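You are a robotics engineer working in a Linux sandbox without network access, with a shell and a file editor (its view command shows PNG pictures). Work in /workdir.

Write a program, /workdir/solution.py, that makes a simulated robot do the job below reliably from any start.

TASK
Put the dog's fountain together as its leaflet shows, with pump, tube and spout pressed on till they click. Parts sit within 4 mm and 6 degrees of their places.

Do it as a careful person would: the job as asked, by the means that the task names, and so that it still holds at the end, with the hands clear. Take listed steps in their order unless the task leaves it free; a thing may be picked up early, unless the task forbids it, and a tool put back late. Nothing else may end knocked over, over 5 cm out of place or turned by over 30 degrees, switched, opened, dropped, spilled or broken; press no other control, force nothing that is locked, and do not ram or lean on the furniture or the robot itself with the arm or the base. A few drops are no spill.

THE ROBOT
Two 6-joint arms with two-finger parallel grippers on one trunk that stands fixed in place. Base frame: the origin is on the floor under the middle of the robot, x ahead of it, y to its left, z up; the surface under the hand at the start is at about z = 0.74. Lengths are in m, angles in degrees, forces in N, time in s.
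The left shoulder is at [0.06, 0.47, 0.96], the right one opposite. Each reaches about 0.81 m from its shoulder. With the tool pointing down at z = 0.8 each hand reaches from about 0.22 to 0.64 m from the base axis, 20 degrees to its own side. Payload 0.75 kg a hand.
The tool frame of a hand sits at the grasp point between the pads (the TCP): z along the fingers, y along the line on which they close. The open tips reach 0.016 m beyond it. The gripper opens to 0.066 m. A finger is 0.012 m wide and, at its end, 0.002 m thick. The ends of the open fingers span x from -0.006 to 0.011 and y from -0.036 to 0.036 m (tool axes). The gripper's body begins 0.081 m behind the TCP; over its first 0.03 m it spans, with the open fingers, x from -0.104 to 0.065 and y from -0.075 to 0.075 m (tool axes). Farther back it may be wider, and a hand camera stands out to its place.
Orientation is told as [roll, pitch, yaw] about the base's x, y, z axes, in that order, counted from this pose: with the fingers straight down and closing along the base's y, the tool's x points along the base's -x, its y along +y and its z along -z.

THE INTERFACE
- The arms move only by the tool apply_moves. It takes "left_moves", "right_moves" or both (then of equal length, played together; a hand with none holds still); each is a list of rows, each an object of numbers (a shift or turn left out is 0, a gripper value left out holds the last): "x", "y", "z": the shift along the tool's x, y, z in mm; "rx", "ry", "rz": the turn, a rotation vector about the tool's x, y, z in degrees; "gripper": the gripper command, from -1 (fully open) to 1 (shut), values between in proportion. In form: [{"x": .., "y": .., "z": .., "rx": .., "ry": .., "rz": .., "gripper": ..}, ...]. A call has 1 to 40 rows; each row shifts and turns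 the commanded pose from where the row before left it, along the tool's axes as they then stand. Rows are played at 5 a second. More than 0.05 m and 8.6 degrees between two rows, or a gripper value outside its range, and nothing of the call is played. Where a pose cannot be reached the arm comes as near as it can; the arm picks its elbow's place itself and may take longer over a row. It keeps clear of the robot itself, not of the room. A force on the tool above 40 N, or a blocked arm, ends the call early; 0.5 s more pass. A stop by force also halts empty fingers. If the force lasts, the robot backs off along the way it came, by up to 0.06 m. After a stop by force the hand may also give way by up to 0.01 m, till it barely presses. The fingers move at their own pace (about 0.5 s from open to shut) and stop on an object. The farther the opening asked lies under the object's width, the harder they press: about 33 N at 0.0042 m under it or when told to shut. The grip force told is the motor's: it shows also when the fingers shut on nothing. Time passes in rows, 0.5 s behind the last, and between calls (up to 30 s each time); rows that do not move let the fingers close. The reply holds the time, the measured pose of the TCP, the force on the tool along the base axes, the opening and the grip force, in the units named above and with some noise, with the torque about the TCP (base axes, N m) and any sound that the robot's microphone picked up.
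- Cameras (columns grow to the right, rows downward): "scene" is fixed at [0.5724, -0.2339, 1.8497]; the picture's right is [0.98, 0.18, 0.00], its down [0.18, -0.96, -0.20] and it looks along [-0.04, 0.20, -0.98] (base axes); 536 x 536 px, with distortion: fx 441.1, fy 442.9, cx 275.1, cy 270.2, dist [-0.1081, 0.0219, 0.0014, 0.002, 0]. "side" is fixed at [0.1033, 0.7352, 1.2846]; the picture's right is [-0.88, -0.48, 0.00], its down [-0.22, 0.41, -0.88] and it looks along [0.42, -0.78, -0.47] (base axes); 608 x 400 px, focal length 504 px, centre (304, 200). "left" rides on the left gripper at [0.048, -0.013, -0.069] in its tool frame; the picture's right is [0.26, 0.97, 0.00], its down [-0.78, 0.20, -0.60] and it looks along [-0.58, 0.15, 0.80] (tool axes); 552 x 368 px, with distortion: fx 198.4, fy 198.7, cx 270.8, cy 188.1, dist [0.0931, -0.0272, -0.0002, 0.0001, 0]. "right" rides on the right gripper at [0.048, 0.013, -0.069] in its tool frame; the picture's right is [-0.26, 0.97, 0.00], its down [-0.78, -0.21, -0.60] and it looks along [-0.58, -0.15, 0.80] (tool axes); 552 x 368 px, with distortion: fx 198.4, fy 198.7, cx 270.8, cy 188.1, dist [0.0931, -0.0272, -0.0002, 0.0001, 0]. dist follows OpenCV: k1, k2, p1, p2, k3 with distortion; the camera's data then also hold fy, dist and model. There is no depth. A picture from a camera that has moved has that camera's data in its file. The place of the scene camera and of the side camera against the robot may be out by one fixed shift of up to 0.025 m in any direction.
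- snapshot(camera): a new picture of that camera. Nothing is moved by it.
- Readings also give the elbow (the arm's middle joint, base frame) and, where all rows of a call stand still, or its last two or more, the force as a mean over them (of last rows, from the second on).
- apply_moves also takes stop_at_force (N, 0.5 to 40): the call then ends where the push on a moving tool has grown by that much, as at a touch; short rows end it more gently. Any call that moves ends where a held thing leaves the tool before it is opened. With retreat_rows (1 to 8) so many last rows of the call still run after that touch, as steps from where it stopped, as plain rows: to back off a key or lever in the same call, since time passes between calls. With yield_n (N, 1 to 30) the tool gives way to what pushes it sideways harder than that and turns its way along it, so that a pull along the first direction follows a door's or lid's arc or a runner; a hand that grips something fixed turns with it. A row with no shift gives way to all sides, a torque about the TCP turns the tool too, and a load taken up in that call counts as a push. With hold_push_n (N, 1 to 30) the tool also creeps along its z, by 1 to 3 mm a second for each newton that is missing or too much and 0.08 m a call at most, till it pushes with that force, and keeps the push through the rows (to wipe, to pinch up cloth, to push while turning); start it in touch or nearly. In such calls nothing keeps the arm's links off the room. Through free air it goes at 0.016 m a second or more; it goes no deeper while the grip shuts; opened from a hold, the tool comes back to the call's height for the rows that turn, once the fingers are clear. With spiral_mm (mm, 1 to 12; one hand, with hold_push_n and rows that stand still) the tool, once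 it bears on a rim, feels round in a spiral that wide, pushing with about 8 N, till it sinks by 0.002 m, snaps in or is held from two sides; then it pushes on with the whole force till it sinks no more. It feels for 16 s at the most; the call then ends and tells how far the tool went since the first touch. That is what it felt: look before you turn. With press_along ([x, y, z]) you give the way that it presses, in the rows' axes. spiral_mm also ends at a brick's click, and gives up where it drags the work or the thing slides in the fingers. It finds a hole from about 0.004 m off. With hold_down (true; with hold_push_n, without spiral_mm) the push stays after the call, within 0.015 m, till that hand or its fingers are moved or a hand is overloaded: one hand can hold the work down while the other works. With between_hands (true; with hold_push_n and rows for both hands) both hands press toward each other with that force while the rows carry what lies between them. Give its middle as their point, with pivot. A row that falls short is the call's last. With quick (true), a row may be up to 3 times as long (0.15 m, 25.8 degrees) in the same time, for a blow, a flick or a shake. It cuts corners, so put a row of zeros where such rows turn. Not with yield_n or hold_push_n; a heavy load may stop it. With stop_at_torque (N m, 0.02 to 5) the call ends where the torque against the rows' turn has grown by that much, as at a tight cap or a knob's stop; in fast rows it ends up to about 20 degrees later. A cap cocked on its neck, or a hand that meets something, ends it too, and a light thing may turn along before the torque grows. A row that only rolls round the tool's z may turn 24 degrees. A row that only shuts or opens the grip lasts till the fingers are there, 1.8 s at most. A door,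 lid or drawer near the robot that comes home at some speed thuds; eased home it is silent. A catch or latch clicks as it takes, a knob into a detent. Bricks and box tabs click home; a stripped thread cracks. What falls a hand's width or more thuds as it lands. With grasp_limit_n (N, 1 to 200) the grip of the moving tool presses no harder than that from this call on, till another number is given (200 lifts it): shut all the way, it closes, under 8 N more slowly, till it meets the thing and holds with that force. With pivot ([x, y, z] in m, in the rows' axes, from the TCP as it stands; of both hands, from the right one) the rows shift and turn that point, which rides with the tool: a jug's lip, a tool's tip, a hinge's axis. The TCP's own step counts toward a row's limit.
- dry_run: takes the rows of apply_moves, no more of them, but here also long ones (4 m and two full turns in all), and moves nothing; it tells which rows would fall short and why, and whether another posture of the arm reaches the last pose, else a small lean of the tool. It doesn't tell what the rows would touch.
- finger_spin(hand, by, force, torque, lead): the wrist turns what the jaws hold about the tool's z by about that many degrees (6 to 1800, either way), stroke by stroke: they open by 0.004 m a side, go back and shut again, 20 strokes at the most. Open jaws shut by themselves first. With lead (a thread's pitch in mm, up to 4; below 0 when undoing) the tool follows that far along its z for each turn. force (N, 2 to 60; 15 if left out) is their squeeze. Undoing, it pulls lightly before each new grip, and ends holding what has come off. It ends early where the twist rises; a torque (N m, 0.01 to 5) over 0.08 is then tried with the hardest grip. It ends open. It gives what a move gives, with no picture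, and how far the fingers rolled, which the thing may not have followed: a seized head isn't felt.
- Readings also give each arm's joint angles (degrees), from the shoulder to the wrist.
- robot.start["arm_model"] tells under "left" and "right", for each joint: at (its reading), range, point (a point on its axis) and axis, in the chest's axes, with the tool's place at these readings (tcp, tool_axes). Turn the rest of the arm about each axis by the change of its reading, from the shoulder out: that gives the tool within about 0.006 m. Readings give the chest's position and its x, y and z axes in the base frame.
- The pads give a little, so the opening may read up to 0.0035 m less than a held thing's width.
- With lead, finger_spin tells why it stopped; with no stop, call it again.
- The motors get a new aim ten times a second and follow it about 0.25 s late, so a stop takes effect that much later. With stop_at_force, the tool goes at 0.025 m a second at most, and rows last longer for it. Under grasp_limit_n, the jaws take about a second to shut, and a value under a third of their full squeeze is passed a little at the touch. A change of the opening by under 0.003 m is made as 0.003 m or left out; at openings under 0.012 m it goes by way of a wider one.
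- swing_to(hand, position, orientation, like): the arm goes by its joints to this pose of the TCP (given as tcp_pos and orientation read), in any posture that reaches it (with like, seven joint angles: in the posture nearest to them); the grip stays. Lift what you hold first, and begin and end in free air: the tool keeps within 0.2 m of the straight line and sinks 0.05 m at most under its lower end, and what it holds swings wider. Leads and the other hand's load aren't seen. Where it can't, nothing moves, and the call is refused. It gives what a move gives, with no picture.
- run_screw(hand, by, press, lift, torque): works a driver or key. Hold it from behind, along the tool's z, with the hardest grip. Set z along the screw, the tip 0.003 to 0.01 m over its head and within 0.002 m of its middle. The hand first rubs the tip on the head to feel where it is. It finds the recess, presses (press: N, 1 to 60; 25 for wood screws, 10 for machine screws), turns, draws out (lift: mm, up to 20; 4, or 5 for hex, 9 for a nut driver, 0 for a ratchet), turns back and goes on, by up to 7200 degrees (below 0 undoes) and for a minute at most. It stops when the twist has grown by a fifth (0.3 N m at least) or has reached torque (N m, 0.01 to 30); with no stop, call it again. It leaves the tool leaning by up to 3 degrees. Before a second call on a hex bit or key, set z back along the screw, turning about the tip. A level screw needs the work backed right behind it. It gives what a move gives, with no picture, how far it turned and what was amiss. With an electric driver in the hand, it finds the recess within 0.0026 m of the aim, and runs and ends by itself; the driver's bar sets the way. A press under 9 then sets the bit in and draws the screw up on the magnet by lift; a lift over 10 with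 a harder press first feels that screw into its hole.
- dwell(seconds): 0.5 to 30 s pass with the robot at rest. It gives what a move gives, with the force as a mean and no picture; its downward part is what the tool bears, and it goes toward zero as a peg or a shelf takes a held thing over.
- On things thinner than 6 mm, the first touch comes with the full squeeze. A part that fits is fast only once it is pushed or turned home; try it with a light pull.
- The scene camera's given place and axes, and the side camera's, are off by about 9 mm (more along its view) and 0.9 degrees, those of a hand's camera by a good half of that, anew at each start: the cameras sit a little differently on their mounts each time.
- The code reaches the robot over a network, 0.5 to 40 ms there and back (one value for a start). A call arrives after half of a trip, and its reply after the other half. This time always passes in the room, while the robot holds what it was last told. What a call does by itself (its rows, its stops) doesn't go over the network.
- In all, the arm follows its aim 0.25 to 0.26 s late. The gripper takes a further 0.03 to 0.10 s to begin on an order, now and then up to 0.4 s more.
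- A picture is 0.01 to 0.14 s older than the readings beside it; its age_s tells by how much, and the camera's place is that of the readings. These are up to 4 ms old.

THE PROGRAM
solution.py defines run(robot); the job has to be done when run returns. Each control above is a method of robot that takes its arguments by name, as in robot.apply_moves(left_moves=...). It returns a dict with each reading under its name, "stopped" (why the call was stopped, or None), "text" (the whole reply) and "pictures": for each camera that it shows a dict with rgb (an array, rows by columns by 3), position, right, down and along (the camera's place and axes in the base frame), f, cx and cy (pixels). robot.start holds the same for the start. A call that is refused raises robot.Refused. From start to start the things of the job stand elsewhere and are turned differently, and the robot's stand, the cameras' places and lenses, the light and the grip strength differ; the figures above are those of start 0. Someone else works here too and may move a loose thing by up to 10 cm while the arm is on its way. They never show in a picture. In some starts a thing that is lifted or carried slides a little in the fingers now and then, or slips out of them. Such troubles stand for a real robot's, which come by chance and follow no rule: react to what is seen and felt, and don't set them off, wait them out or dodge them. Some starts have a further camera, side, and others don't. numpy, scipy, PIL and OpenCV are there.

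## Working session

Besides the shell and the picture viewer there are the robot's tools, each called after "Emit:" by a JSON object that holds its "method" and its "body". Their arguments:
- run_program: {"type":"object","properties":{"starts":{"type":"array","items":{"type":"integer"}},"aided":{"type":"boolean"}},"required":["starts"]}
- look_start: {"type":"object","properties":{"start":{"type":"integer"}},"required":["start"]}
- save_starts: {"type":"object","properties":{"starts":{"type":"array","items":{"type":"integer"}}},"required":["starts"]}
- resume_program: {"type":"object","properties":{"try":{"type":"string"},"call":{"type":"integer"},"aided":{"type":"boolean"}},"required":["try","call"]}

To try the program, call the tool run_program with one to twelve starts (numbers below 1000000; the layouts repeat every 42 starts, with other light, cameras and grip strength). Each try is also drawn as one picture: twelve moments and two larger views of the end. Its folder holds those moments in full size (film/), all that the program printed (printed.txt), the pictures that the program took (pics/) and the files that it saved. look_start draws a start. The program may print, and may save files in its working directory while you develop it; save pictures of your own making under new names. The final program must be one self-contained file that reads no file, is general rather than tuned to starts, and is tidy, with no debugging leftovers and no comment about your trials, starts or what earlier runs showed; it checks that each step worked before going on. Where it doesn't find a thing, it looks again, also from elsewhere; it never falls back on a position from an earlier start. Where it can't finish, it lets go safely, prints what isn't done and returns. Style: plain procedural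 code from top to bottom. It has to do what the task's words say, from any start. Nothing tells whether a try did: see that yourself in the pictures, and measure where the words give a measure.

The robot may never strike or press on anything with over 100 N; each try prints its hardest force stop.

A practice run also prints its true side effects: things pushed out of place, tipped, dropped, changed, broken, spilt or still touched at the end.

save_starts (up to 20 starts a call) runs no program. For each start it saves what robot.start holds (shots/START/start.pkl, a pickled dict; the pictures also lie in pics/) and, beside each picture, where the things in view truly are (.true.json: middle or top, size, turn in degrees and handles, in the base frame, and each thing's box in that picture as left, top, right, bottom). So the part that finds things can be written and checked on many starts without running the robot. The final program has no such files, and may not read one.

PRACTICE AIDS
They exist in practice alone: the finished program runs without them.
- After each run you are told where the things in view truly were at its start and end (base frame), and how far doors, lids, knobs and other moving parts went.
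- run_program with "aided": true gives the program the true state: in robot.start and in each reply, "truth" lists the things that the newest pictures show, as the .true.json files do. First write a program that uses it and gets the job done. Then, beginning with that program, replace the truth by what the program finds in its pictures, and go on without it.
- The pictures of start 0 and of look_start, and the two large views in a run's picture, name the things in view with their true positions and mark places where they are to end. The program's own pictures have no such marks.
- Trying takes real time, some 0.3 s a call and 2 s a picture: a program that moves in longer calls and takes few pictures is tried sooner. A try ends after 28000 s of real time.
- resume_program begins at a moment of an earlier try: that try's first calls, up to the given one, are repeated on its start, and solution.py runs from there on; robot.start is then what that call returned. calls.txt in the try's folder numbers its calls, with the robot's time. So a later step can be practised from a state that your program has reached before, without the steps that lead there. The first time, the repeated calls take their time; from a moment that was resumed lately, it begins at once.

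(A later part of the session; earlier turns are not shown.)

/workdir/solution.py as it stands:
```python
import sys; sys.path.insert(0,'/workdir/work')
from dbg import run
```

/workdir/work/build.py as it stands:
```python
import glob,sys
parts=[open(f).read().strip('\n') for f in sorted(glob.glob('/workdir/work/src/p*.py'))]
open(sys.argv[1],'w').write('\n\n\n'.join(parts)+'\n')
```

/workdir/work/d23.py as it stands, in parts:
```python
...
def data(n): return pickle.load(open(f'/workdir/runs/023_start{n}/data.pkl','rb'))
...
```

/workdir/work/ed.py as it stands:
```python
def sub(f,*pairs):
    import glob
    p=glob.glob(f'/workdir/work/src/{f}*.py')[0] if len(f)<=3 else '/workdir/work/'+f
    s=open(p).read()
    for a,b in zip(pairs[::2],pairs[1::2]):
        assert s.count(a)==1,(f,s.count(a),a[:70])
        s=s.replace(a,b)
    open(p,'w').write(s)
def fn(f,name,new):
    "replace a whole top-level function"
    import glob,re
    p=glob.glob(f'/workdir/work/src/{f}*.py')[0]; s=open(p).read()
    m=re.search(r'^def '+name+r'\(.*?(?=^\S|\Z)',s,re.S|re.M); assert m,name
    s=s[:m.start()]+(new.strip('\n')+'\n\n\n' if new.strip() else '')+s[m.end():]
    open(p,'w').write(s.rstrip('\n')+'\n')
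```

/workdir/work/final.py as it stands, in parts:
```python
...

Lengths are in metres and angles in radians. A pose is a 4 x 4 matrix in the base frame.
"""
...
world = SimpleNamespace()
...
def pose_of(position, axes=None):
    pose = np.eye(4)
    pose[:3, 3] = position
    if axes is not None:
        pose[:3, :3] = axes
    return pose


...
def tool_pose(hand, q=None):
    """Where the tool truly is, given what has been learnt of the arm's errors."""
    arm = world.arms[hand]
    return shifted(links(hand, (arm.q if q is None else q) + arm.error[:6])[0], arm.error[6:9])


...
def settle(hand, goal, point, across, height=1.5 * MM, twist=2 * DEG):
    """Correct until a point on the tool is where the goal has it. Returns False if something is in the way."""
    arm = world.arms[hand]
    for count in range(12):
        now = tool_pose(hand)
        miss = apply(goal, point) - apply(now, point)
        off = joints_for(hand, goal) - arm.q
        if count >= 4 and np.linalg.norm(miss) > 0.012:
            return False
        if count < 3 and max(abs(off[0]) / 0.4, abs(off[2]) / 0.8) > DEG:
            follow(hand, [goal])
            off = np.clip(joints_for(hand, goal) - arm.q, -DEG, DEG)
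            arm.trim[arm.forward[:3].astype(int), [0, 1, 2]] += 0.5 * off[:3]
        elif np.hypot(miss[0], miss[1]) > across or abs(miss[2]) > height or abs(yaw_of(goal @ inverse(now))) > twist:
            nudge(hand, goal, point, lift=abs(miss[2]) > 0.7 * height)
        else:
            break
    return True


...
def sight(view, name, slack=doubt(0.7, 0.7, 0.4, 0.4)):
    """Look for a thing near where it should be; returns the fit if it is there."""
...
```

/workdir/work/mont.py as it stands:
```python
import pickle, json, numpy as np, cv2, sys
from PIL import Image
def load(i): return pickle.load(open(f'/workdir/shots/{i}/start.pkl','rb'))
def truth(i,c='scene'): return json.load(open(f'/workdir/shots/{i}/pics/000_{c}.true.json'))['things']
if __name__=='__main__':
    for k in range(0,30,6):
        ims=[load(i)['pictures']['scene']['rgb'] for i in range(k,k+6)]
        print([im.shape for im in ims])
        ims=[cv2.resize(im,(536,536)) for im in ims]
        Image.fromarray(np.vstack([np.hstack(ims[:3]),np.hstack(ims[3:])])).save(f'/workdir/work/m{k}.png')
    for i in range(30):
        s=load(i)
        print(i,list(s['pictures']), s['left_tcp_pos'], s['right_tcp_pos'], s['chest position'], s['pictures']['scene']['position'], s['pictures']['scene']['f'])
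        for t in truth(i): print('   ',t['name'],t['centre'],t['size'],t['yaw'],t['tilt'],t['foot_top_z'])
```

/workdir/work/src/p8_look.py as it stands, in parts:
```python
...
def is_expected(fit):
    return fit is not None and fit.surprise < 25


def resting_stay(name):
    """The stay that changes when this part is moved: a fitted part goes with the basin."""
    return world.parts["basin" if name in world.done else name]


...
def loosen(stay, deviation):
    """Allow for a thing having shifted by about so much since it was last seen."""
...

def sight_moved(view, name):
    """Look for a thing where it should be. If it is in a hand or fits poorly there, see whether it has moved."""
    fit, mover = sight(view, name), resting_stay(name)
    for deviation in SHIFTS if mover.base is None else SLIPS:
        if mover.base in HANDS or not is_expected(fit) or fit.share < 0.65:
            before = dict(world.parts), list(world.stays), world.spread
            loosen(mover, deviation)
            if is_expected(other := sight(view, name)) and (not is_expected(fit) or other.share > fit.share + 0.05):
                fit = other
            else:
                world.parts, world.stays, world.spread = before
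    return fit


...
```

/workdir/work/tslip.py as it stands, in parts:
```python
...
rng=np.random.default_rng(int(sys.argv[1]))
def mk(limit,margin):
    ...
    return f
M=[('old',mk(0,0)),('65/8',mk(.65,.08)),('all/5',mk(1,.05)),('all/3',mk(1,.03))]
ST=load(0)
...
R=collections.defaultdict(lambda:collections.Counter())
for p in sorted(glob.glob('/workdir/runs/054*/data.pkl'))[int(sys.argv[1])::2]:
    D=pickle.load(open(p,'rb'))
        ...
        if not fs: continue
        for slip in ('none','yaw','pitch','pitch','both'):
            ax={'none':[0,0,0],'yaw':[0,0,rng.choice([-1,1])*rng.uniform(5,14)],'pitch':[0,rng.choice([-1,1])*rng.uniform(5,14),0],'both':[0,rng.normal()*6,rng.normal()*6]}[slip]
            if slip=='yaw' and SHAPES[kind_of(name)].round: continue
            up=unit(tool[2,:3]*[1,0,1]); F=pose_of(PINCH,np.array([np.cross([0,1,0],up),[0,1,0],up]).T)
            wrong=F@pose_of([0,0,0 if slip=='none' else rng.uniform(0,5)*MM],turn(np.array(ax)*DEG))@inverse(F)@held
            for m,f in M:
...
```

```bash
cd /workdir/work; cat > t2.py <<'EOF'
import re,glob,collections,numpy as np
D=collections.defaultdict(list)
for f in sorted(glob.glob('/workdir/runs/04[79]_*/log.txt')+glob.glob('/workdir/runs/05[45]_*/log.txt')):
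    for l in open(f):
        if ' look #' in l and '| in[' in l:
            ms=[m for m in re.finditer(r'(\w+):(0\.\d+)/(\d+)/(\d+)\[',l)]
            own=[m for m in ms if m.group(1)[:4] not in('basi','tray','plat')] or ms
            if 'MISSING' in l and not ('055_start93' in f): print('MISS',f.split('/')[-2],l.strip()[:140])
            if own:
                m=own[-1]; D[m.group(1)[:4]].append(int(m.group(4)))
                if int(m.group(4))>=9 and '055_start93' not in f: print(f.split('/')[-2],l.strip()[:170])
for k in D: print(k,len(D[k]),np.percentile(D[k],[50,90,98]))
EOF
python3 t2.py
```

```text
047_start50 134     look #25 l ok  ring:0.63/44/18[-3.2  0.3  3.1] ba tr pl se tu | in[ 0.8 -0.1 17.9] t3.7 T[377.  64. 879.] t5
047_start50 139     look #26 l ok  basi:0.77/75/1[-0.3 -0.   0.7] ring:0.56/41/12[-2.6 -0.3  2.6] tr | in[ 0.9 -0.2 17.9] t0.8 T[-3.3  2.7] z67 t2 T[511.  57. 787.] t0
047_start50 142     look #27 l ok  ba ring:0.60/42/13[-2.7 -0.3  2.6] pu tr | in[ 1.  -0.2 17.8] t0.6 T[-4.2  1.6] z44 t2
047_start56 385     look #63 r ok  plat:0.51/57/11[-0.2  1.2  0.5] | in[-0.8  0.3 23.7] t0.7 T[ 496. -399.  903.] t0
047_start59 102     look #22 r ok  ba pump:0.68/47/9[-2.2 -0.4  2.9] | in[-0.2 -0.3 21.7] t2.1 T[-0.8  1.1] z14 t2
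MISS 047_start60 413     look #68 l MISSING  tr ba tu pl | in[-0.4  0.3 13.1] t0.6 T[-54.6   2.8] z50 t0 T[54.4 -0.5] z60 t1
MISS 047_start61 412     look #63 r MISSING  tray:0.82/137/1[ 0.3  0.2 -0.4] ba tu | in[ 0.2  0.3 14. ] t0.5 T[54.4 -1. ] z50 t0 T[-60.4   0.4] z109 t1 | off
MISS 047_start61 415     look #64 r MISSING  tr ba tu | in[ 0.2  0.3 14. ] t0.6 T[54.4 -1. ] z50 t0 T[-61.7   1. ] z60 t1
MISS 049_start84 284     look #62 r MISSING  ba pl ca tr pu tu | in[ 0.4  0.5 13.9] t3.0 T[ 332. -197.  761.] t0
MISS 049_start84 871     look #179 r MISSING  | in[ 0.2 -0.4 22.2] t0.4 T[ 608. -340.  902.] t0
MISS 049_start86 484     look #77 r MISSING  tr ba tu | in[-0.3 -0.1 13.6] t0.2 T[54.7  1.1] z62 t1 T[-55.9  -1.7] z50 t0
049_start88 665     look #92 r ok  plat:0.50/58/72[0.4 0.6 0.8] plat:0.68/76/20[ 0.  -0.1  0.1] | in[ 0.6 -0.6 22.3] t14.9 T[ 6.2 -1.5] z89 t14 y12
049_start88 878     look #116 r ok  pl cap:0.50/25/9[ 0.4  0.6 -1.1] | in[ 0.3 -0.  26.1] t0.9 T[0.8 0.6] z106 t9
049_start90 111     look #21 r ok  ring:0.82/74/12[ 1.6 -0.3 -1.7] pl | in[ 2.4 -0.6 11.7] t4.9 T[ 422. -567.  875.] t3
MISS 049_start90 312     look #52 r MISSING  tr ba tu | in[-0.3 -0.4 16.2] t0.5 T[-54.4   1.5] z56 t1 T[54.6 -0.5] z50 t0
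049_start92 146     look #25 l ok  ring:0.84/53/13[-1.7  0.4  2. ] ba tr pl se ca tu | in[ 1.2 -0.7 20.2] t16.8 T[380.  56. 880.] t18
049_start94 146   look #26 l ok  ba ring:0.68/54/13[-0.3  0.2  0.4] pu | in[13.5 -4.2 18.8] t14.1 T[-2.2 -0.4] z18 t17
MISS 049_start94 152     look #27 l MISSING  ba tr se pl pu | in[13.5 -4.2 18.8] t0.2 T[0.8 0.6] z11 t0
MISS 049_start94 449     look #78 r MISSING  | in[ 0.  -0.1 22.9] t0.6 T[ 551. -310.  901.] t0
MISS 049_start97 418     look #67 l MISSING  tr ba seco:0.49/11/3[-0.5  2.7 -3.7] tu pl | in[ 0.2 -0.5 14.1] t0.7 T[54.6 -0.3] z50 t0 T[-53.1   1.6] z59 t1
MISS 054_start130 443     look #72 l MISSING  tr ba fi pl tu ca | in[ 0.4  0.2 13.7] t0.9 T[54.  -0.9] z50 t0 T[379. 127. 903.] t1
MISS 054_start130 450     look #74 l MISSING  tr ba tu ca | in[ 0.4  0.2 12.9] t0.7 T[54.  -0.9] z50 t0 T[-56.   3.] z58 t1
MISS 054_start84 567     look #106 r MISSING  | in[-0.4  1.2 22.3] t1.0 T[ 608. -340.  902.] t1
055_start105 152     look #25 r ok  ring:0.87/85/11[ 0.7  0.6 -1.7] ba tr se tu fi | in[ 0.6  0.5 21.1] t2.4 T[344. -76. 861.] t1
055_start87 178     look #29 l ok  ba ring:0.68/66/18[-0.7 -0.2  0.4] tr pu | in[ 0.4 -3.  24. ] t13.3 T[ 3.8 -3.3] z25 t14
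055_start95 413     look #70 r ok  plat:0.64/80/16[-0.  -0.5  0.2] | in[-0.1  0.  23.1] t0.7 T[ 0.6 -2.9] z114 t1 y-6
pump 133 [0.   2.   5.36]
ring 121 [ 1.  3. 13.]
tube 114 [0. 1. 1.]
tray 81 [0.  1.  2.8]
firs 116 [0.  1.  2.7]
seco 124 [ 0.    3.   12.54]
plat 98 [ 0.    4.3  15.06]
cap 139 [1.   4.   7.24]
```

```bash
cd /workdir/work; export OMP_NUM_THREADS=1 OPENBLAS_NUM_THREADS=1; cat > e.py <<'EOF'
from ed import *
fn('p8','sight_moved','''
def worth(fit):
    """How well a fit matches, less for its being far from what was expected."""
    return fit.share - max(fit.surprise - 8, 0) / 100 if is_expected(fit) else 0


def sight_moved(view, name):
    """Look for a thing where it should be. If it is in a hand or fits poorly there, see whether it has moved."""
    fit, mover = sight(view, name), resting_stay(name)
    held = mover.base in HANDS
    for deviation in SHIFTS if mover.base is None else SLIPS:
        if held or worth(fit) < 0.65:
            before = dict(world.parts), list(world.stays), world.spread
            loosen(mover, deviation)
            if worth(other := sight(view, name)) > worth(fit) + 0.05 and (other.share > 0.55 or not held):
                fit = other
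            else:
                world.parts, world.stays, world.spread = before
    return fit
''')
s=open('tslip.py').read()
s=s.replace("M=[('old',mk(0,0)),('65/8',mk(.65,.08)),('all/5',mk(1,.05)),('all/3',mk(1,.03))]","M=[('all/5',mk(1,.05)),('new',sight_moved)]")
s=s.replace("glob.glob('/workdir/runs/054*/data.pkl')","glob.glob('/workdir/runs/054*/data.pkl')+[f'/workdir/runs/055_start{k}/data.pkl' for k in(85,89,95,98)]")
s=s.replace("('none','yaw','pitch','pitch','both')","('none','yaw','pitch','both','shift')").replace("ax={'none':[0,0,0],","ax={'none':[0,0,0],'shift':[0,0,0],")
s=s.replace("pose_of([0,0,0 if slip=='none'","pose_of([rng.choice([-3,3])*MM*(slip=='shift'),0,0 if slip=='none'")
open('tslip.py','w').write(s)
EOF
python3 e.py; (timeout 560 python3 tslip.py 0 > o1.txt 2>&1; touch d0 ) & timeout 560 python3 tslip.py 1 > o2.txt 2>&1; wait; rm d0; cat o1.txt o2.txt; python3 - <<'EOF'
import pickle,collections
R=collections.defaultdict(collections.Counter)
for i in (0,1):
    for k,v in pickle.load(open(f'slip{i}.pkl','rb')).items(): R[k]+=v
ms=list(dict.fromkeys(m for v in R.values() for m,_ in v))
for k in sorted(R): print('%-7s %-6s'%k,*['%s: %2d/%2d/%2d  '%(m,*[R[k][m,r] for r in('ok','wrong','miss')]) for m in ms])
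EOF
```

```text
cap     both   all/5: 20/ 6/ 0   new: 22/ 4/ 0  
cap     none   all/5: 26/ 0/ 0   new: 26/ 0/ 0  
cap     pitch  all/5: 21/ 5/ 0   new: 23/ 3/ 0  
cap     shift  all/5:  0/26/ 0   new:  0/26/ 0  
filter  both   all/5: 39/ 5/ 2   new: 42/ 2/ 2  
filter  none   all/5: 46/ 0/ 0   new: 46/ 0/ 0  
filter  pitch  all/5: 32/14/ 0   new: 39/ 4/ 3  
filter  shift  all/5:  0/45/ 1   new:  0/43/ 3  
plate   both   all/5: 16/ 0/ 0   new: 14/ 1/ 1  
plate   none   all/5: 16/ 0/ 0   new: 16/ 0/ 0  
plate   pitch  all/5: 16/ 0/ 0   new: 15/ 0/ 1  
plate   shift  all/5:  0/16/ 0   new:  0/16/ 0  
plate   yaw    all/5: 16/ 0/ 0   new: 15/ 0/ 1  
pump    both   all/5: 25/ 5/ 0   new: 28/ 2/ 0  
pump    none   all/5: 30/ 0/ 0   new: 30/ 0/ 0  
pump    pitch  all/5: 18/12/ 0   new: 25/ 5/ 0  
pump    shift  all/5:  0/30/ 0   new:  0/30/ 0  
ring    both   all/5: 22/ 2/ 0   new: 22/ 1/ 1  
ring    none   all/5: 24/ 0/ 0   new: 24/ 0/ 0  
ring    pitch  all/5: 18/ 6/ 0   new: 21/ 2/ 1  
ring    shift  all/5:  0/24/ 0   new:  0/24/ 0  
tray    both   all/5: 16/ 0/ 0   new: 16/ 0/ 0  
tray    none   all/5: 16/ 0/ 0   new: 16/ 0/ 0  
tray    pitch  all/5: 16/ 0/ 0   new: 16/ 0/ 0  
tray    shift  all/5:  0/16/ 0   new:  0/16/ 0  
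tray    yaw    all/5: 16/ 0/ 0   new: 16/ 0/ 0  
tube    both   all/5: 15/ 9/ 0   new: 20/ 4/ 0  
tube    none   all/5: 24/ 0/ 0   new: 24/ 0/ 0  
tube    pitch  all/5: 13/11/ 0   new: 19/ 5/ 0  
tube    shift  all/5:  0/24/ 0   new:  0/24/ 0  
```

```bash
cd /workdir/work; export OMP_NUM_THREADS=1 OPENBLAS_NUM_THREADS=1; cat > e.py <<'EOF'
from ed import *
sub('p1','''    arm = world.arms[hand]
    for count in range(12):''','''    arm, far = world.arms[hand], 0
    for count in range(12):''','''        if count >= 4 and np.linalg.norm(miss) > 0.012:
            return False
''','''        far = far + 1 if np.linalg.norm(miss) > 0.012 else 0
        if far > 4:
            return False
''')
sub('p0','''Lengths are in metres''','''The parts are found by fitting their shapes to pictures of the scene camera and the hands' cameras. The same
fits tell the errors of the arms. Each part is picked up, lined up over its seat and lowered or pressed home;
it counts as fitted once it has clicked or is seen to sit right. The basin is slid to where the arms reach it.

Lengths are in metres''')
EOF
python3 e.py && python3 build.py final.py && cp -r src src_056 && cp ../solution.py stub.py && cp final.py ../solution.py && cd /tmp && python3 -c "
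import importlib.util as u; s=u.spec_from_file_location('s','/workdir/solution.py'); m=u.module_from_spec(s); s.loader.exec_module(m); print('ok',m.run)"; cd /workdir; wc -l solution.py; grep -n "^import\|^from\|open(\|truth" solution.py; awk 'length>140' solution.py | wc -l
```

```text
ok <function run at 0x7f0e0f0ed120>
2125 solution.py
9:from itertools import chain, cycle
10:from types import SimpleNamespace
12:import cv2
13:import numpy as np
14:from scipy.linalg import block_diag
0
```

Emit:
{"method": "run_program", "body": {"starts": [30,31,32,33,34,35,36,37,38,39,40,41]}}

```text
start 30: the program ran to its end; ended at 632 s after 536 calls; force stops 0; side effects: none; picture: runs/056_start30/film.png
truly, at the start (base frame, m): fountain basin middle [0.597, 0.166, 0.787], turned -180.0 degrees; foam ring middle [0.302, 0.022, 0.761], turned 71.0 degrees; filter tray middle [0.584, 0.347, 0.762], turned 171.0 degrees; carbon filter middle [0.537, 0.524, 0.757], turned 33.0 degrees; carbon filter middle [0.364, 0.321, 0.757], turned -13.0 degrees; drinking plate middle [0.601, -0.1, 0.762], turned -106.0 degrees; water pump middle [0.357, 0.252, 0.77], turned -89.0 degrees; riser tube middle [0.361, 0.077, 0.788], turned -89.0 degrees; spout cap middle [0.307, -0.074, 0.763], turned -95.0 degrees; beige work board middle [0.459, 0.164, 0.749], turned -89.0 degrees
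truly, at the end (base frame, m): fountain basin middle [0.555, 0.154, 0.787], turned -174.0 degrees; foam ring middle [0.556, 0.154, 0.772], turned 95.0 degrees; filter tray middle [0.556, 0.153, 0.808], turned -175.0 degrees; carbon filter middle [0.5, 0.148, 0.807], turned 19.0 degrees; carbon filter middle [0.613, 0.159, 0.807], turned -6.0 degrees; drinking plate middle [0.555, 0.153, 0.83], turned 6.0 degrees; water pump middle [0.555, 0.154, 0.776], turned -90.0 degrees; riser tube middle [0.555, 0.154, 0.824], turned -58.0 degrees; spout cap middle [0.555, 0.154, 0.864], turned -61.0 degrees; folded blue shorts middle [0.462, 0.845, 0.764], turned -89.0 degrees; folded grey shorts middle [0.454, 0.842, 0.748], turned -91.0 degrees
The fountain is put together.

start 31: the program ran to its end; ended at 589 s after 485 calls; force stops 0; side effects: none; picture: runs/056_start31/film.png
truly, at the start (base frame, m): fountain basin middle [0.541, -0.056, 0.787], turned 160.0 degrees; foam ring middle [0.323, -0.044, 0.761], turned 147.0 degrees; filter tray middle [0.502, 0.298, 0.762], turned -127.0 degrees; carbon filter middle [0.322, 0.349, 0.757], turned -6.0 degrees; carbon filter middle [0.34, 0.175, 0.757], turned 7.0 degrees; drinking plate middle [0.545, -0.362, 0.762], turned 177.0 degrees; water pump middle [0.421, 0.089, 0.77], turned 20.0 degrees; riser tube middle [0.309, -0.144, 0.788], turned -91.0 degrees; spout cap middle [0.261, -0.336, 0.763], turned 120.0 degrees; beige work board middle [0.41, -0.06, 0.749], turned -91.0 degrees
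truly, at the end (base frame, m): fountain basin middle [0.351, 0.021, 0.787], turned 167.0 degrees; foam ring middle [0.352, 0.02, 0.772], turned 142.0 degrees; filter tray middle [0.352, 0.021, 0.808], turned 166.0 degrees; carbon filter middle [0.298, 0.033, 0.807], turned -40.0 degrees; carbon filter middle [0.406, 0.007, 0.807], turned -6.0 degrees; drinking plate middle [0.352, 0.023, 0.83], turned 167.0 degrees; water pump middle [0.351, 0.021, 0.776], turned -43.0 degrees; riser tube middle [0.351, 0.021, 0.824], turned -120.0 degrees; spout cap middle [0.351, 0.021, 0.864], turned -143.0 degrees; folded blue shorts middle [0.412, 0.695, 0.764], turned -89.0 degrees; folded grey shorts middle [0.404, 0.692, 0.748], turned -91.0 degrees
Trouble: the second filter is not where it was.
The fountain is put together.

start 32: the program ran to its end; ended at 671 s after 513 calls; force stops 0; side effects: none; picture: runs/056_start32/film.png
truly, at the start (base frame, m): fountain basin middle [0.628, -0.116, 0.787], turned 79.0 degrees; foam ring middle [0.356, -0.227, 0.761], turned -85.0 degrees; filter tray middle [0.593, 0.222, 0.762], turned -131.0 degrees; carbon filter middle [0.409, 0.218, 0.757], turned -178.0 degrees; carbon filter middle [0.381, 0.073, 0.757], turned -150.0 degrees; drinking plate middle [0.563, -0.425, 0.762], turned -55.0 degrees; water pump middle [0.453, 0.018, 0.77], turned -89.0 degrees; riser tube middle [0.413, -0.207, 0.788], turned -90.0 degrees; spout cap middle [0.329, -0.364, 0.758], turned 153.0 degrees; beige work board middle [0.513, -0.123, 0.749], turned -90.0 degrees
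truly, at the end (base frame, m): fountain basin middle [0.429, -0.015, 0.787], turned 44.0 degrees; foam ring middle [0.429, -0.014, 0.772], turned -130.0 degrees; filter tray middle [0.431, -0.016, 0.808], turned -137.0 degrees; carbon filter middle [0.473, 0.022, 0.807], turned 127.0 degrees; carbon filter middle [0.391, -0.055, 0.807], turned 161.0 degrees; drinking plate middle [0.43, -0.016, 0.83], turned 43.0 degrees; water pump middle [0.429, -0.015, 0.776], turned -105.0 degrees; riser tube middle [0.429, -0.015, 0.824], turned -132.0 degrees; spout cap middle [0.429, -0.015, 0.864], turned -39.0 degrees; folded blue shorts middle [0.462, 0.645, 0.764], turned -89.0 degrees; folded grey shorts middle [0.454, 0.642, 0.748], turned -91.0 degrees
The fountain is put together.

start 33: the program ran to its end; ended at 657 s after 554 calls; force stops 0; side effects: none; picture: runs/056_start33/film.png
truly, at the start (base frame, m): fountain basin middle [0.551, 0.033, 0.787], turned -93.0 degrees; foam ring middle [0.537, -0.172, 0.761], turned -22.0 degrees; filter tray middle [0.575, 0.28, 0.762], turned 17.0 degrees; carbon filter middle [0.395, 0.312, 0.757], turned -46.0 degrees; carbon filter middle [0.394, 0.199, 0.757], turned 25.0 degrees; drinking plate middle [0.557, -0.363, 0.762], turned -162.0 degrees; water pump middle [0.406, 0.076, 0.77], turned -90.0 degrees; riser tube middle [0.407, -0.099, 0.788], turned -90.0 degrees; spout cap middle [0.349, -0.256, 0.763], turned 71.0 degrees; beige work board middle [0.507, -0.014, 0.749], turned -90.0 degrees
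truly, at the end (base frame, m): fountain basin middle [0.426, 0.04, 0.787], turned -68.0 degrees; foam ring middle [0.426, 0.04, 0.772], turned 95.0 degrees; filter tray middle [0.426, 0.04, 0.808], turned -67.0 degrees; carbon filter middle [0.405, 0.09, 0.807], turned -77.0 degrees; carbon filter middle [0.449, -0.012, 0.807], turned 18.0 degrees; drinking plate middle [0.427, 0.041, 0.83], turned -68.0 degrees; water pump middle [0.426, 0.04, 0.776], turned -109.0 degrees; riser tube middle [0.426, 0.04, 0.824], turned -43.0 degrees; spout cap middle [0.426, 0.04, 0.864], turned 103.0 degrees; folded blue shorts middle [0.462, 0.695, 0.764], turned -89.0 degrees; folded grey shorts middle [0.454, 0.692, 0.748], turned -91.0 degrees
Trouble: the first filter is not where it was.
The fountain is put together.

start 34: the program ran to its end; ended at 645 s after 539 calls; force stops 0; side effects: none; picture: runs/056_start34/film.png
truly, at the start (base frame, m): fountain basin middle [0.581, -0.176, 0.787], turned -66.0 degrees; foam ring middle [0.362, -0.044, 0.761], turned 163.0 degrees; filter tray middle [0.592, 0.254, 0.762], turned 65.0 degrees; carbon filter middle [0.453, 0.318, 0.757], turned 86.0 degrees; carbon filter middle [0.405, 0.234, 0.757], turned -68.0 degrees; drinking plate middle [0.531, -0.429, 0.762], turned -162.0 degrees; water pump middle [0.422, 0.058, 0.77], turned 7.0 degrees; riser tube middle [0.391, -0.143, 0.788], turned -96.0 degrees; spout cap middle [0.333, -0.186, 0.763], turned -96.0 degrees; beige work board middle [0.5, -0.069, 0.749], turned -96.0 degrees
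truly, at the end (base frame, m): fountain basin middle [0.404, 0.019, 0.787], turned -69.0 degrees; foam ring middle [0.405, 0.02, 0.772], turned 163.0 degrees; filter tray middle [0.405, 0.018, 0.808], turned 111.0 degrees; carbon filter middle [0.385, 0.07, 0.807], turned 57.0 degrees; carbon filter middle [0.426, -0.035, 0.807], turned -77.0 degrees; drinking plate middle [0.405, 0.019, 0.83], turned -70.0 degrees; water pump middle [0.404, 0.019, 0.776], turned 50.0 degrees; riser tube middle [0.404, 0.019, 0.824], turned -132.0 degrees; spout cap middle [0.404, 0.019, 0.864], turned -94.0 degrees; folded blue shorts middle [0.462, 0.645, 0.764], turned -89.0 degrees; folded grey shorts middle [0.454, 0.642, 0.748], turned -91.0 degrees
truly, parts that move: laundry light switch turns from -7 (shut) to 7 (open) degrees: 7 at the start, 7 to 7 on the way, 7 at the end
Trouble: the ring has slipped in the fingers.
Trouble: the ring has slipped in the fingers.
The fountain is put together.

start 35: the program ran to its end; ended at 688 s after 590 calls; force stops 0; side effects: none; picture: runs/056_start35/film.png
truly, at the start (base frame, m): fountain basin middle [0.579, -0.11, 0.787], turned 174.0 degrees; foam ring middle [0.312, -0.117, 0.761], turned 62.0 degrees; filter tray middle [0.588, 0.269, 0.762], turned 25.0 degrees; carbon filter middle [0.395, 0.327, 0.757], turned 76.0 degrees; carbon filter middle [0.432, 0.098, 0.757], turned 8.0 degrees; drinking plate middle [0.484, -0.408, 0.762], turned -52.0 degrees; water pump middle [0.585, 0.056, 0.77], turned -46.0 degrees; riser tube middle [0.37, -0.145, 0.788], turned -91.0 degrees; spout cap middle [0.347, -0.194, 0.763], turned -80.0 degrees; beige work board middle [0.472, -0.063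, 0.749], turned -91.0 degrees
truly, at the end (base frame, m): fountain basin middle [0.353, -0.032, 0.787], turned 176.0 degrees; foam ring middle [0.353, -0.032, 0.772], turned 64.0 degrees; filter tray middle [0.355, -0.033, 0.808], turned -4.0 degrees; carbon filter middle [0.299, -0.029, 0.807], turned 52.0 degrees; carbon filter middle [0.411, -0.038, 0.807], turned 25.0 degrees; drinking plate middle [0.354, -0.031, 0.83], turned -5.0 degrees; water pump middle [0.353, -0.032, 0.776], turned -83.0 degrees; riser tube middle [0.353, -0.032, 0.824], turned -93.0 degrees; spout cap middle [0.353, -0.032, 0.864], turned -65.0 degrees; folded blue shorts middle [0.462, 0.645, 0.764], turned -89.0 degrees; folded grey shorts middle [0.454, 0.642, 0.748], turned -91.0 degrees
Trouble: the pump is not where it was.
The fountain is put together.

start 36: the program ran to its end; ended at 629 s after 535 calls; force stops 0; side effects: none; picture: runs/056_start36/film.png
truly, at the start (base frame, m): fountain basin middle [0.553, -0.063, 0.787], turned -112.0 degrees; foam ring middle [0.299, -0.068, 0.761], turned 51.0 degrees; filter tray middle [0.544, 0.276, 0.762], turned 53.0 degrees; carbon filter middle [0.327, 0.176, 0.757], turned -105.0 degrees; carbon filter middle [0.317, 0.073, 0.757], turned -99.0 degrees; drinking plate middle [0.538, -0.311, 0.762], turned -168.0 degrees; water pump middle [0.471, 0.117, 0.77], turned 152.0 degrees; riser tube middle [0.337, -0.129, 0.788], turned -92.0 degrees; spout cap middle [0.347, -0.216, 0.763], turned 45.0 degrees; beige work board middle [0.44, -0.046, 0.749], turned -92.0 degrees
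truly, at the end (base frame, m): fountain basin middle [0.412, -0.012, 0.787], turned -121.0 degrees; foam ring middle [0.412, -0.012, 0.772], turned -7.0 degrees; filter tray middle [0.413, -0.012, 0.808], turned 59.0 degrees; carbon filter middle [0.441, 0.036, 0.807], turned -126.0 degrees; carbon filter middle [0.385, -0.061, 0.807], turned -132.0 degrees; drinking plate middle [0.413, -0.011, 0.83], turned -120.0 degrees; water pump middle [0.412, -0.012, 0.776], turned 127.0 degrees; riser tube middle [0.412, -0.012, 0.824], turned -76.0 degrees; spout cap middle [0.412, -0.012, 0.864], turned 55.0 degrees; folded blue shorts middle [0.412, 0.695, 0.764], turned -89.0 degrees; folded grey shorts middle [0.404, 0.692, 0.748], turned -91.0 degrees
The fountain is put together.

start 37: the program ran to its end; ended at 660 s after 559 calls; force stops 0; side effects: none; picture: runs/056_start37/film.png
truly, at the start (base frame, m): fountain basin middle [0.525, 0.013, 0.787], turned 92.0 degrees; foam ring middle [0.321, -0.001, 0.761], turned 117.0 degrees; filter tray middle [0.485, 0.375, 0.762], turned 113.0 degrees; carbon filter middle [0.441, 0.174, 0.757], turned -58.0 degrees; carbon filter middle [0.302, 0.226, 0.757], turned 93.0 degrees; drinking plate middle [0.491, -0.297, 0.762], turned -86.0 degrees; water pump middle [0.366, 0.103, 0.77], turned -151.0 degrees; riser tube middle [0.365, -0.082, 0.788], turned -84.0 degrees; spout cap middle [0.342, -0.165, 0.763], turned 109.0 degrees; beige work board middle [0.456, 0.013, 0.749], turned -84.0 degrees
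truly, at the end (base frame, m): fountain basin middle [0.4, 0.031, 0.787], turned 140.0 degrees; foam ring middle [0.401, 0.032, 0.772], turned 147.0 degrees; filter tray middle [0.401, 0.03, 0.808], turned 140.0 degrees; carbon filter middle [0.358, 0.065, 0.807], turned -129.0 degrees; carbon filter middle [0.444, -0.007, 0.807], turned 65.0 degrees; drinking plate middle [0.401, 0.032, 0.83], turned -40.0 degrees; water pump middle [0.4, 0.031, 0.776], turned -50.0 degrees; riser tube middle [0.4, 0.031, 0.824], turned -33.0 degrees; spout cap middle [0.4, 0.031, 0.864], turned 120.0 degrees; folded blue shorts middle [0.412, 0.695, 0.764], turned -89.0 degrees; folded grey shorts middle [0.404, 0.692, 0.748], turned -91.0 degrees
Trouble: the right arm stopped in row 1 (right hand): the held thing left the tool; the commanded pose is now the measured one.
Trouble: the second filter is not where it was.
The fountain is put together.

start 38: the program ran to its end; ended at 556 s after 461 calls; force stops 0; side effects: none; picture: runs/056_start38/film.png
truly, at the start (base frame, m): fountain basin middle [0.481, -0.061, 0.787], turned 86.0 degrees; foam ring middle [0.333, -0.022, 0.761], turned -53.0 degrees; filter tray middle [0.603, 0.193, 0.762], turned 133.0 degrees; carbon filter middle [0.357, 0.387, 0.757], turned -113.0 degrees; carbon filter middle [0.356, 0.226, 0.757], turned 39.0 degrees; drinking plate middle [0.466, -0.331, 0.762], turned -91.0 degrees; water pump middle [0.384, 0.109, 0.77], turned 82.0 degrees; riser tube middle [0.361, -0.09, 0.788], turned -91.0 degrees; spout cap middle [0.347, -0.162, 0.763], turned -114.0 degrees; beige work board middle [0.463, -0.007, 0.749], turned -91.0 degrees
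truly, at the end (base frame, m): fountain basin middle [0.391, 0.028, 0.787], turned 118.0 degrees; foam ring middle [0.391, 0.028, 0.772], turned -62.0 degrees; filter tray middle [0.389, 0.027, 0.808], turned 117.0 degrees; carbon filter middle [0.363, 0.077, 0.807], turned 178.0 degrees; carbon filter middle [0.415, -0.023, 0.807], turned 24.0 degrees; drinking plate middle [0.392, 0.027, 0.834], turned -64.0 degrees; water pump middle [0.391, 0.028, 0.776], turned 158.0 degrees; riser tube middle [0.391, 0.028, 0.824], turned -50.0 degrees; spout cap middle [0.391, 0.028, 0.864], turned -107.0 degrees; folded blue shorts middle [0.462, 0.745, 0.764], turned -89.0 degrees; folded grey shorts middle [0.454, 0.742, 0.748], turned -91.0 degrees
The fountain is put together.

start 39: the program ran to its end; ended at 585 s after 478 calls; force stops 0; side effects: none; picture: runs/056_start39/film.png
truly, at the start (base frame, m): fountain basin middle [0.532, -0.017, 0.787], turned -143.0 degrees; foam ring middle [0.308, -0.004, 0.761], turned 179.0 degrees; filter tray middle [0.585, 0.206, 0.762], turned 172.0 degrees; carbon filter middle [0.351, 0.328, 0.757], turned -166.0 degrees; carbon filter middle [0.354, 0.236, 0.757], turned 11.0 degrees; drinking plate middle [0.526, -0.284, 0.762], turned -117.0 degrees; water pump middle [0.359, 0.122, 0.77], turned 107.0 degrees; riser tube middle [0.362, -0.101, 0.788], turned -91.0 degrees; spout cap middle [0.307, -0.11, 0.763], turned -174.0 degrees; beige work board middle [0.463, -0.017, 0.749], turned -91.0 degrees
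truly, at the end (base frame, m): fountain basin middle [0.436, 0.004, 0.787], turned -119.0 degrees; foam ring middle [0.436, 0.004, 0.772], turned 105.0 degrees; filter tray middle [0.435, 0.004, 0.808], turned 62.0 degrees; carbon filter middle [0.462, 0.053, 0.807], turned 144.0 degrees; carbon filter middle [0.409, -0.045, 0.807], turned -36.0 degrees; drinking plate middle [0.437, 0.005, 0.83], turned -118.0 degrees; water pump middle [0.436, 0.004, 0.776], turned 99.0 degrees; riser tube middle [0.436, 0.004, 0.824], turned -93.0 degrees; spout cap middle [0.436, 0.004, 0.864], turned 178.0 degrees
The fountain is put together.

start 40: the program ran to its end; ended at 561 s after 457 calls; force stops 0; side effects: none; picture: runs/056_start40/film.png
truly, at the start (base frame, m): fountain basin middle [0.465, -0.041, 0.787], turned -89.0 degrees; foam ring middle [0.313, -0.054, 0.761], turned 1.0 degrees; filter tray middle [0.489, 0.197, 0.762], turned 97.0 degrees; carbon filter middle [0.337, 0.297, 0.757], turned 167.0 degrees; carbon filter middle [0.305, 0.189, 0.757], turned 135.0 degrees; drinking plate middle [0.538, -0.289, 0.762], turned 53.0 degrees; water pump middle [0.339, 0.091, 0.77], turned 130.0 degrees; riser tube middle [0.322, -0.129, 0.788], turned -89.0 degrees; spout cap middle [0.366, -0.248, 0.763], turned 58.0 degrees; beige work board middle [0.42, -0.042, 0.749], turned -89.0 degrees
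truly, at the end (base frame, m): fountain basin middle [0.351, -0.001, 0.787], turned -120.0 degrees; foam ring middle [0.351, 0.0, 0.772], turned -25.0 degrees; filter tray middle [0.351, -0.002, 0.808], turned 60.0 degrees; carbon filter middle [0.379, 0.045, 0.807], turned 126.0 degrees; carbon filter middle [0.323, -0.051, 0.807], turned 106.0 degrees; drinking plate middle [0.351, -0.001, 0.83], turned 61.0 degrees; water pump middle [0.351, -0.001, 0.776], turned 92.0 degrees; riser tube middle [0.351, -0.001, 0.824], turned -131.0 degrees; spout cap middle [0.351, -0.001, 0.864], turned 78.0 degrees; folded blue shorts middle [0.412, 0.695, 0.764], turned -89.0 degrees; folded grey shorts middle [0.404, 0.692, 0.748], turned -91.0 degrees
Trouble: the pump is not where it was.
The fountain is put together.

start 41: the program ran to its end; ended at 567 s after 483 calls; force stops 0; side effects: none; picture: runs/056_start41/film.png
truly, at the start (base frame, m): fountain basin middle [0.554, 0.024, 0.787], turned 118.0 degrees; foam ring middle [0.33, 0.005, 0.761], turned -91.0 degrees; filter tray middle [0.511, 0.295, 0.762], turned -97.0 degrees; carbon filter middle [0.356, 0.333, 0.757], turned -82.0 degrees; carbon filter middle [0.374, 0.197, 0.757], turned 37.0 degrees; drinking plate middle [0.47, -0.268, 0.762], turned -91.0 degrees; water pump middle [0.332, 0.095, 0.77], turned -91.0 degrees; riser tube middle [0.328, -0.08, 0.788], turned -91.0 degrees; spout cap middle [0.351, -0.305, 0.763], turned -69.0 degrees; beige work board middle [0.43, 0.003, 0.749], turned -91.0 degrees
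truly, at the end (base frame, m): fountain basin middle [0.391, 0.023, 0.787], turned 120.0 degrees; foam ring middle [0.39, 0.025, 0.772], turned -95.0 degrees; filter tray middle [0.392, 0.022, 0.808], turned -60.0 degrees; carbon filter middle [0.364, 0.07, 0.807], turned -89.0 degrees; carbon filter middle [0.42, -0.027, 0.807], turned 29.0 degrees; drinking plate middle [0.391, 0.024, 0.83], turned -60.0 degrees; water pump middle [0.391, 0.023, 0.776], turned -113.0 degrees; riser tube middle [0.391, 0.023, 0.824], turned -66.0 degrees; spout cap middle [0.391, 0.023, 0.864], turned -50.0 degrees; folded blue shorts middle [0.412, 0.695, 0.764], turned -89.0 degrees; folded grey shorts middle [0.404, 0.692, 0.748], turned -91.0 degrees
The fountain is put together.
```

View /workdir/runs/056_start38/film.png

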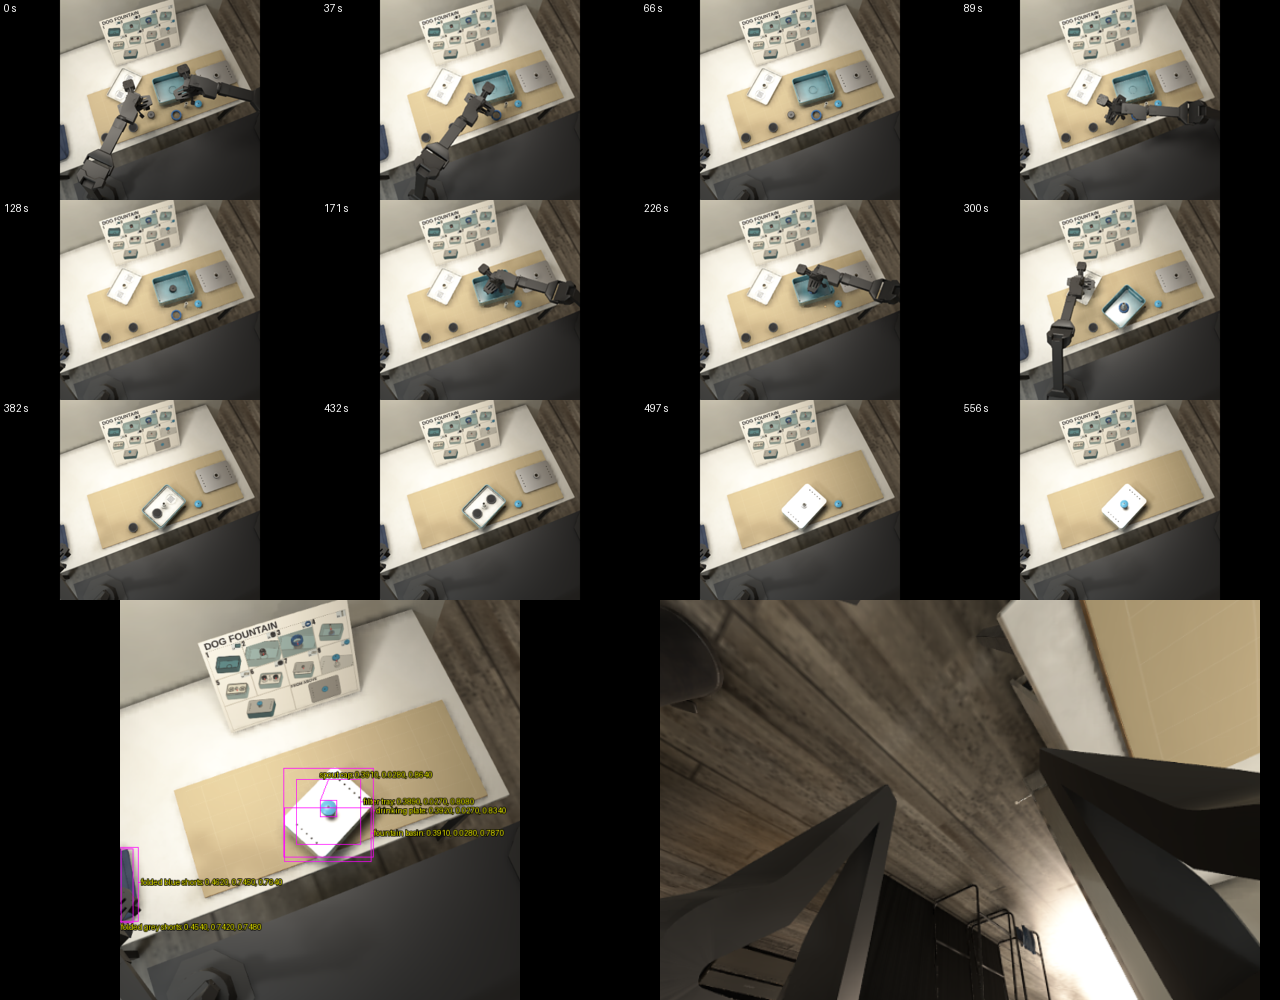

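```bash
cd /workdir/runs/056_start38; ls . film; ls pics | tail -30 | tr '\n' ' '; tail -75 calls.txt | cut -c1-110
```

```text
.:
calls.txt
film
film.png
pics
printed.txt
solution.py

film:
00_0s.png
01_37s.png
02_66s.png
03_89s.png
04_128s.png
05_171s.png
06_226s.png
07_300s.png
08_382s.png
09_432s.png
10_497s.png
11_556s.png
371_left.json 371_left.png 385_left.json 385_left.png 390_scene.json 390_scene.png 393_right.json 393_right.png 398_right.json 398_right.png 402_right.json 402_right.png 411_right.json 411_right.png 416_right.json 416_right.png 446_right.json 446_right.png 449_scene.json 449_scene.png 454_right.json 454_right.png 461_right.json 461_right.png 473_right.json 473_right.png 477_right.json 477_right.png 480_right.json 480_right.png 387 474.2 s apply_moves
388 475.2 s apply_moves
389 476.1 s apply_moves
390 477.1 s apply_moves
391 478.1 s apply_moves
392 479.0 s apply_moves
393 479.9 s apply_moves
394 480.9 s apply_moves
395 481.6 s apply_moves
396 482.7 s apply_moves
397 483.6 s apply_moves
398 484.5 s apply_moves
399 485.5 s apply_moves
400 486.4 s apply_moves
401 487.3 s apply_moves
402 488.3 s apply_moves
403 490.0 s apply_moves
404 491.0 s dwell
405 491.1 s snapshot
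406 495.9 s apply_moves
407 497.0 s dwell
408 497.0 s snapshot
409 498.0 s apply_moves
410 501.1 s apply_moves
411 502.7 s apply_moves
412 503.7 s dwell
413 503.8 s snapshot
414 505.2 s apply_moves
415 506.1 s apply_moves
416 507.1 s apply_moves
417 508.0 s apply_moves
418 508.9 s apply_moves
419 510.0 s dwell
420 510.0 s snapshot
421 511.2 s apply_moves
422 512.2 s apply_moves
423 513.1 s apply_moves
424 514.1 s apply_moves
425 515.0 s apply_moves
426 515.7 s apply_moves
427 516.7 s apply_moves
428 518.1 s apply_moves
429 519.7 s apply_moves
430 521.4 s apply_moves
431 522.4 s dwell
432 522.5 s snapshot
433 525.6 s apply_moves
434 526.6 s dwell
435 526.6 s snapshot
436 528.7 s apply_moves
437 529.8 s dwell
438 529.8 s snapshot
439 531.0 s apply_moves
440 531.9 s apply_moves
441 532.9 s apply_moves
442 533.8 s apply_moves
443 534.7 s apply_moves
444 535.7 s apply_moves
445 536.6 s apply_moves
446 537.5 s apply_moves
447 538.5 s apply_moves
448 539.4 s apply_moves
449 540.4 s apply_moves
450 541.3 s apply_moves
451 542.2 s apply_moves
452 543.2 s apply_moves
453 544.1 s apply_moves
454 545.0 s apply_moves
455 546.0 s apply_moves
456 546.9 s apply_moves
457 547.8 s apply_moves
458 549.6 s apply_moves
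459 550.3 s apply_moves
460 551.2 s apply_moves
461 555.6 s apply_moves
```

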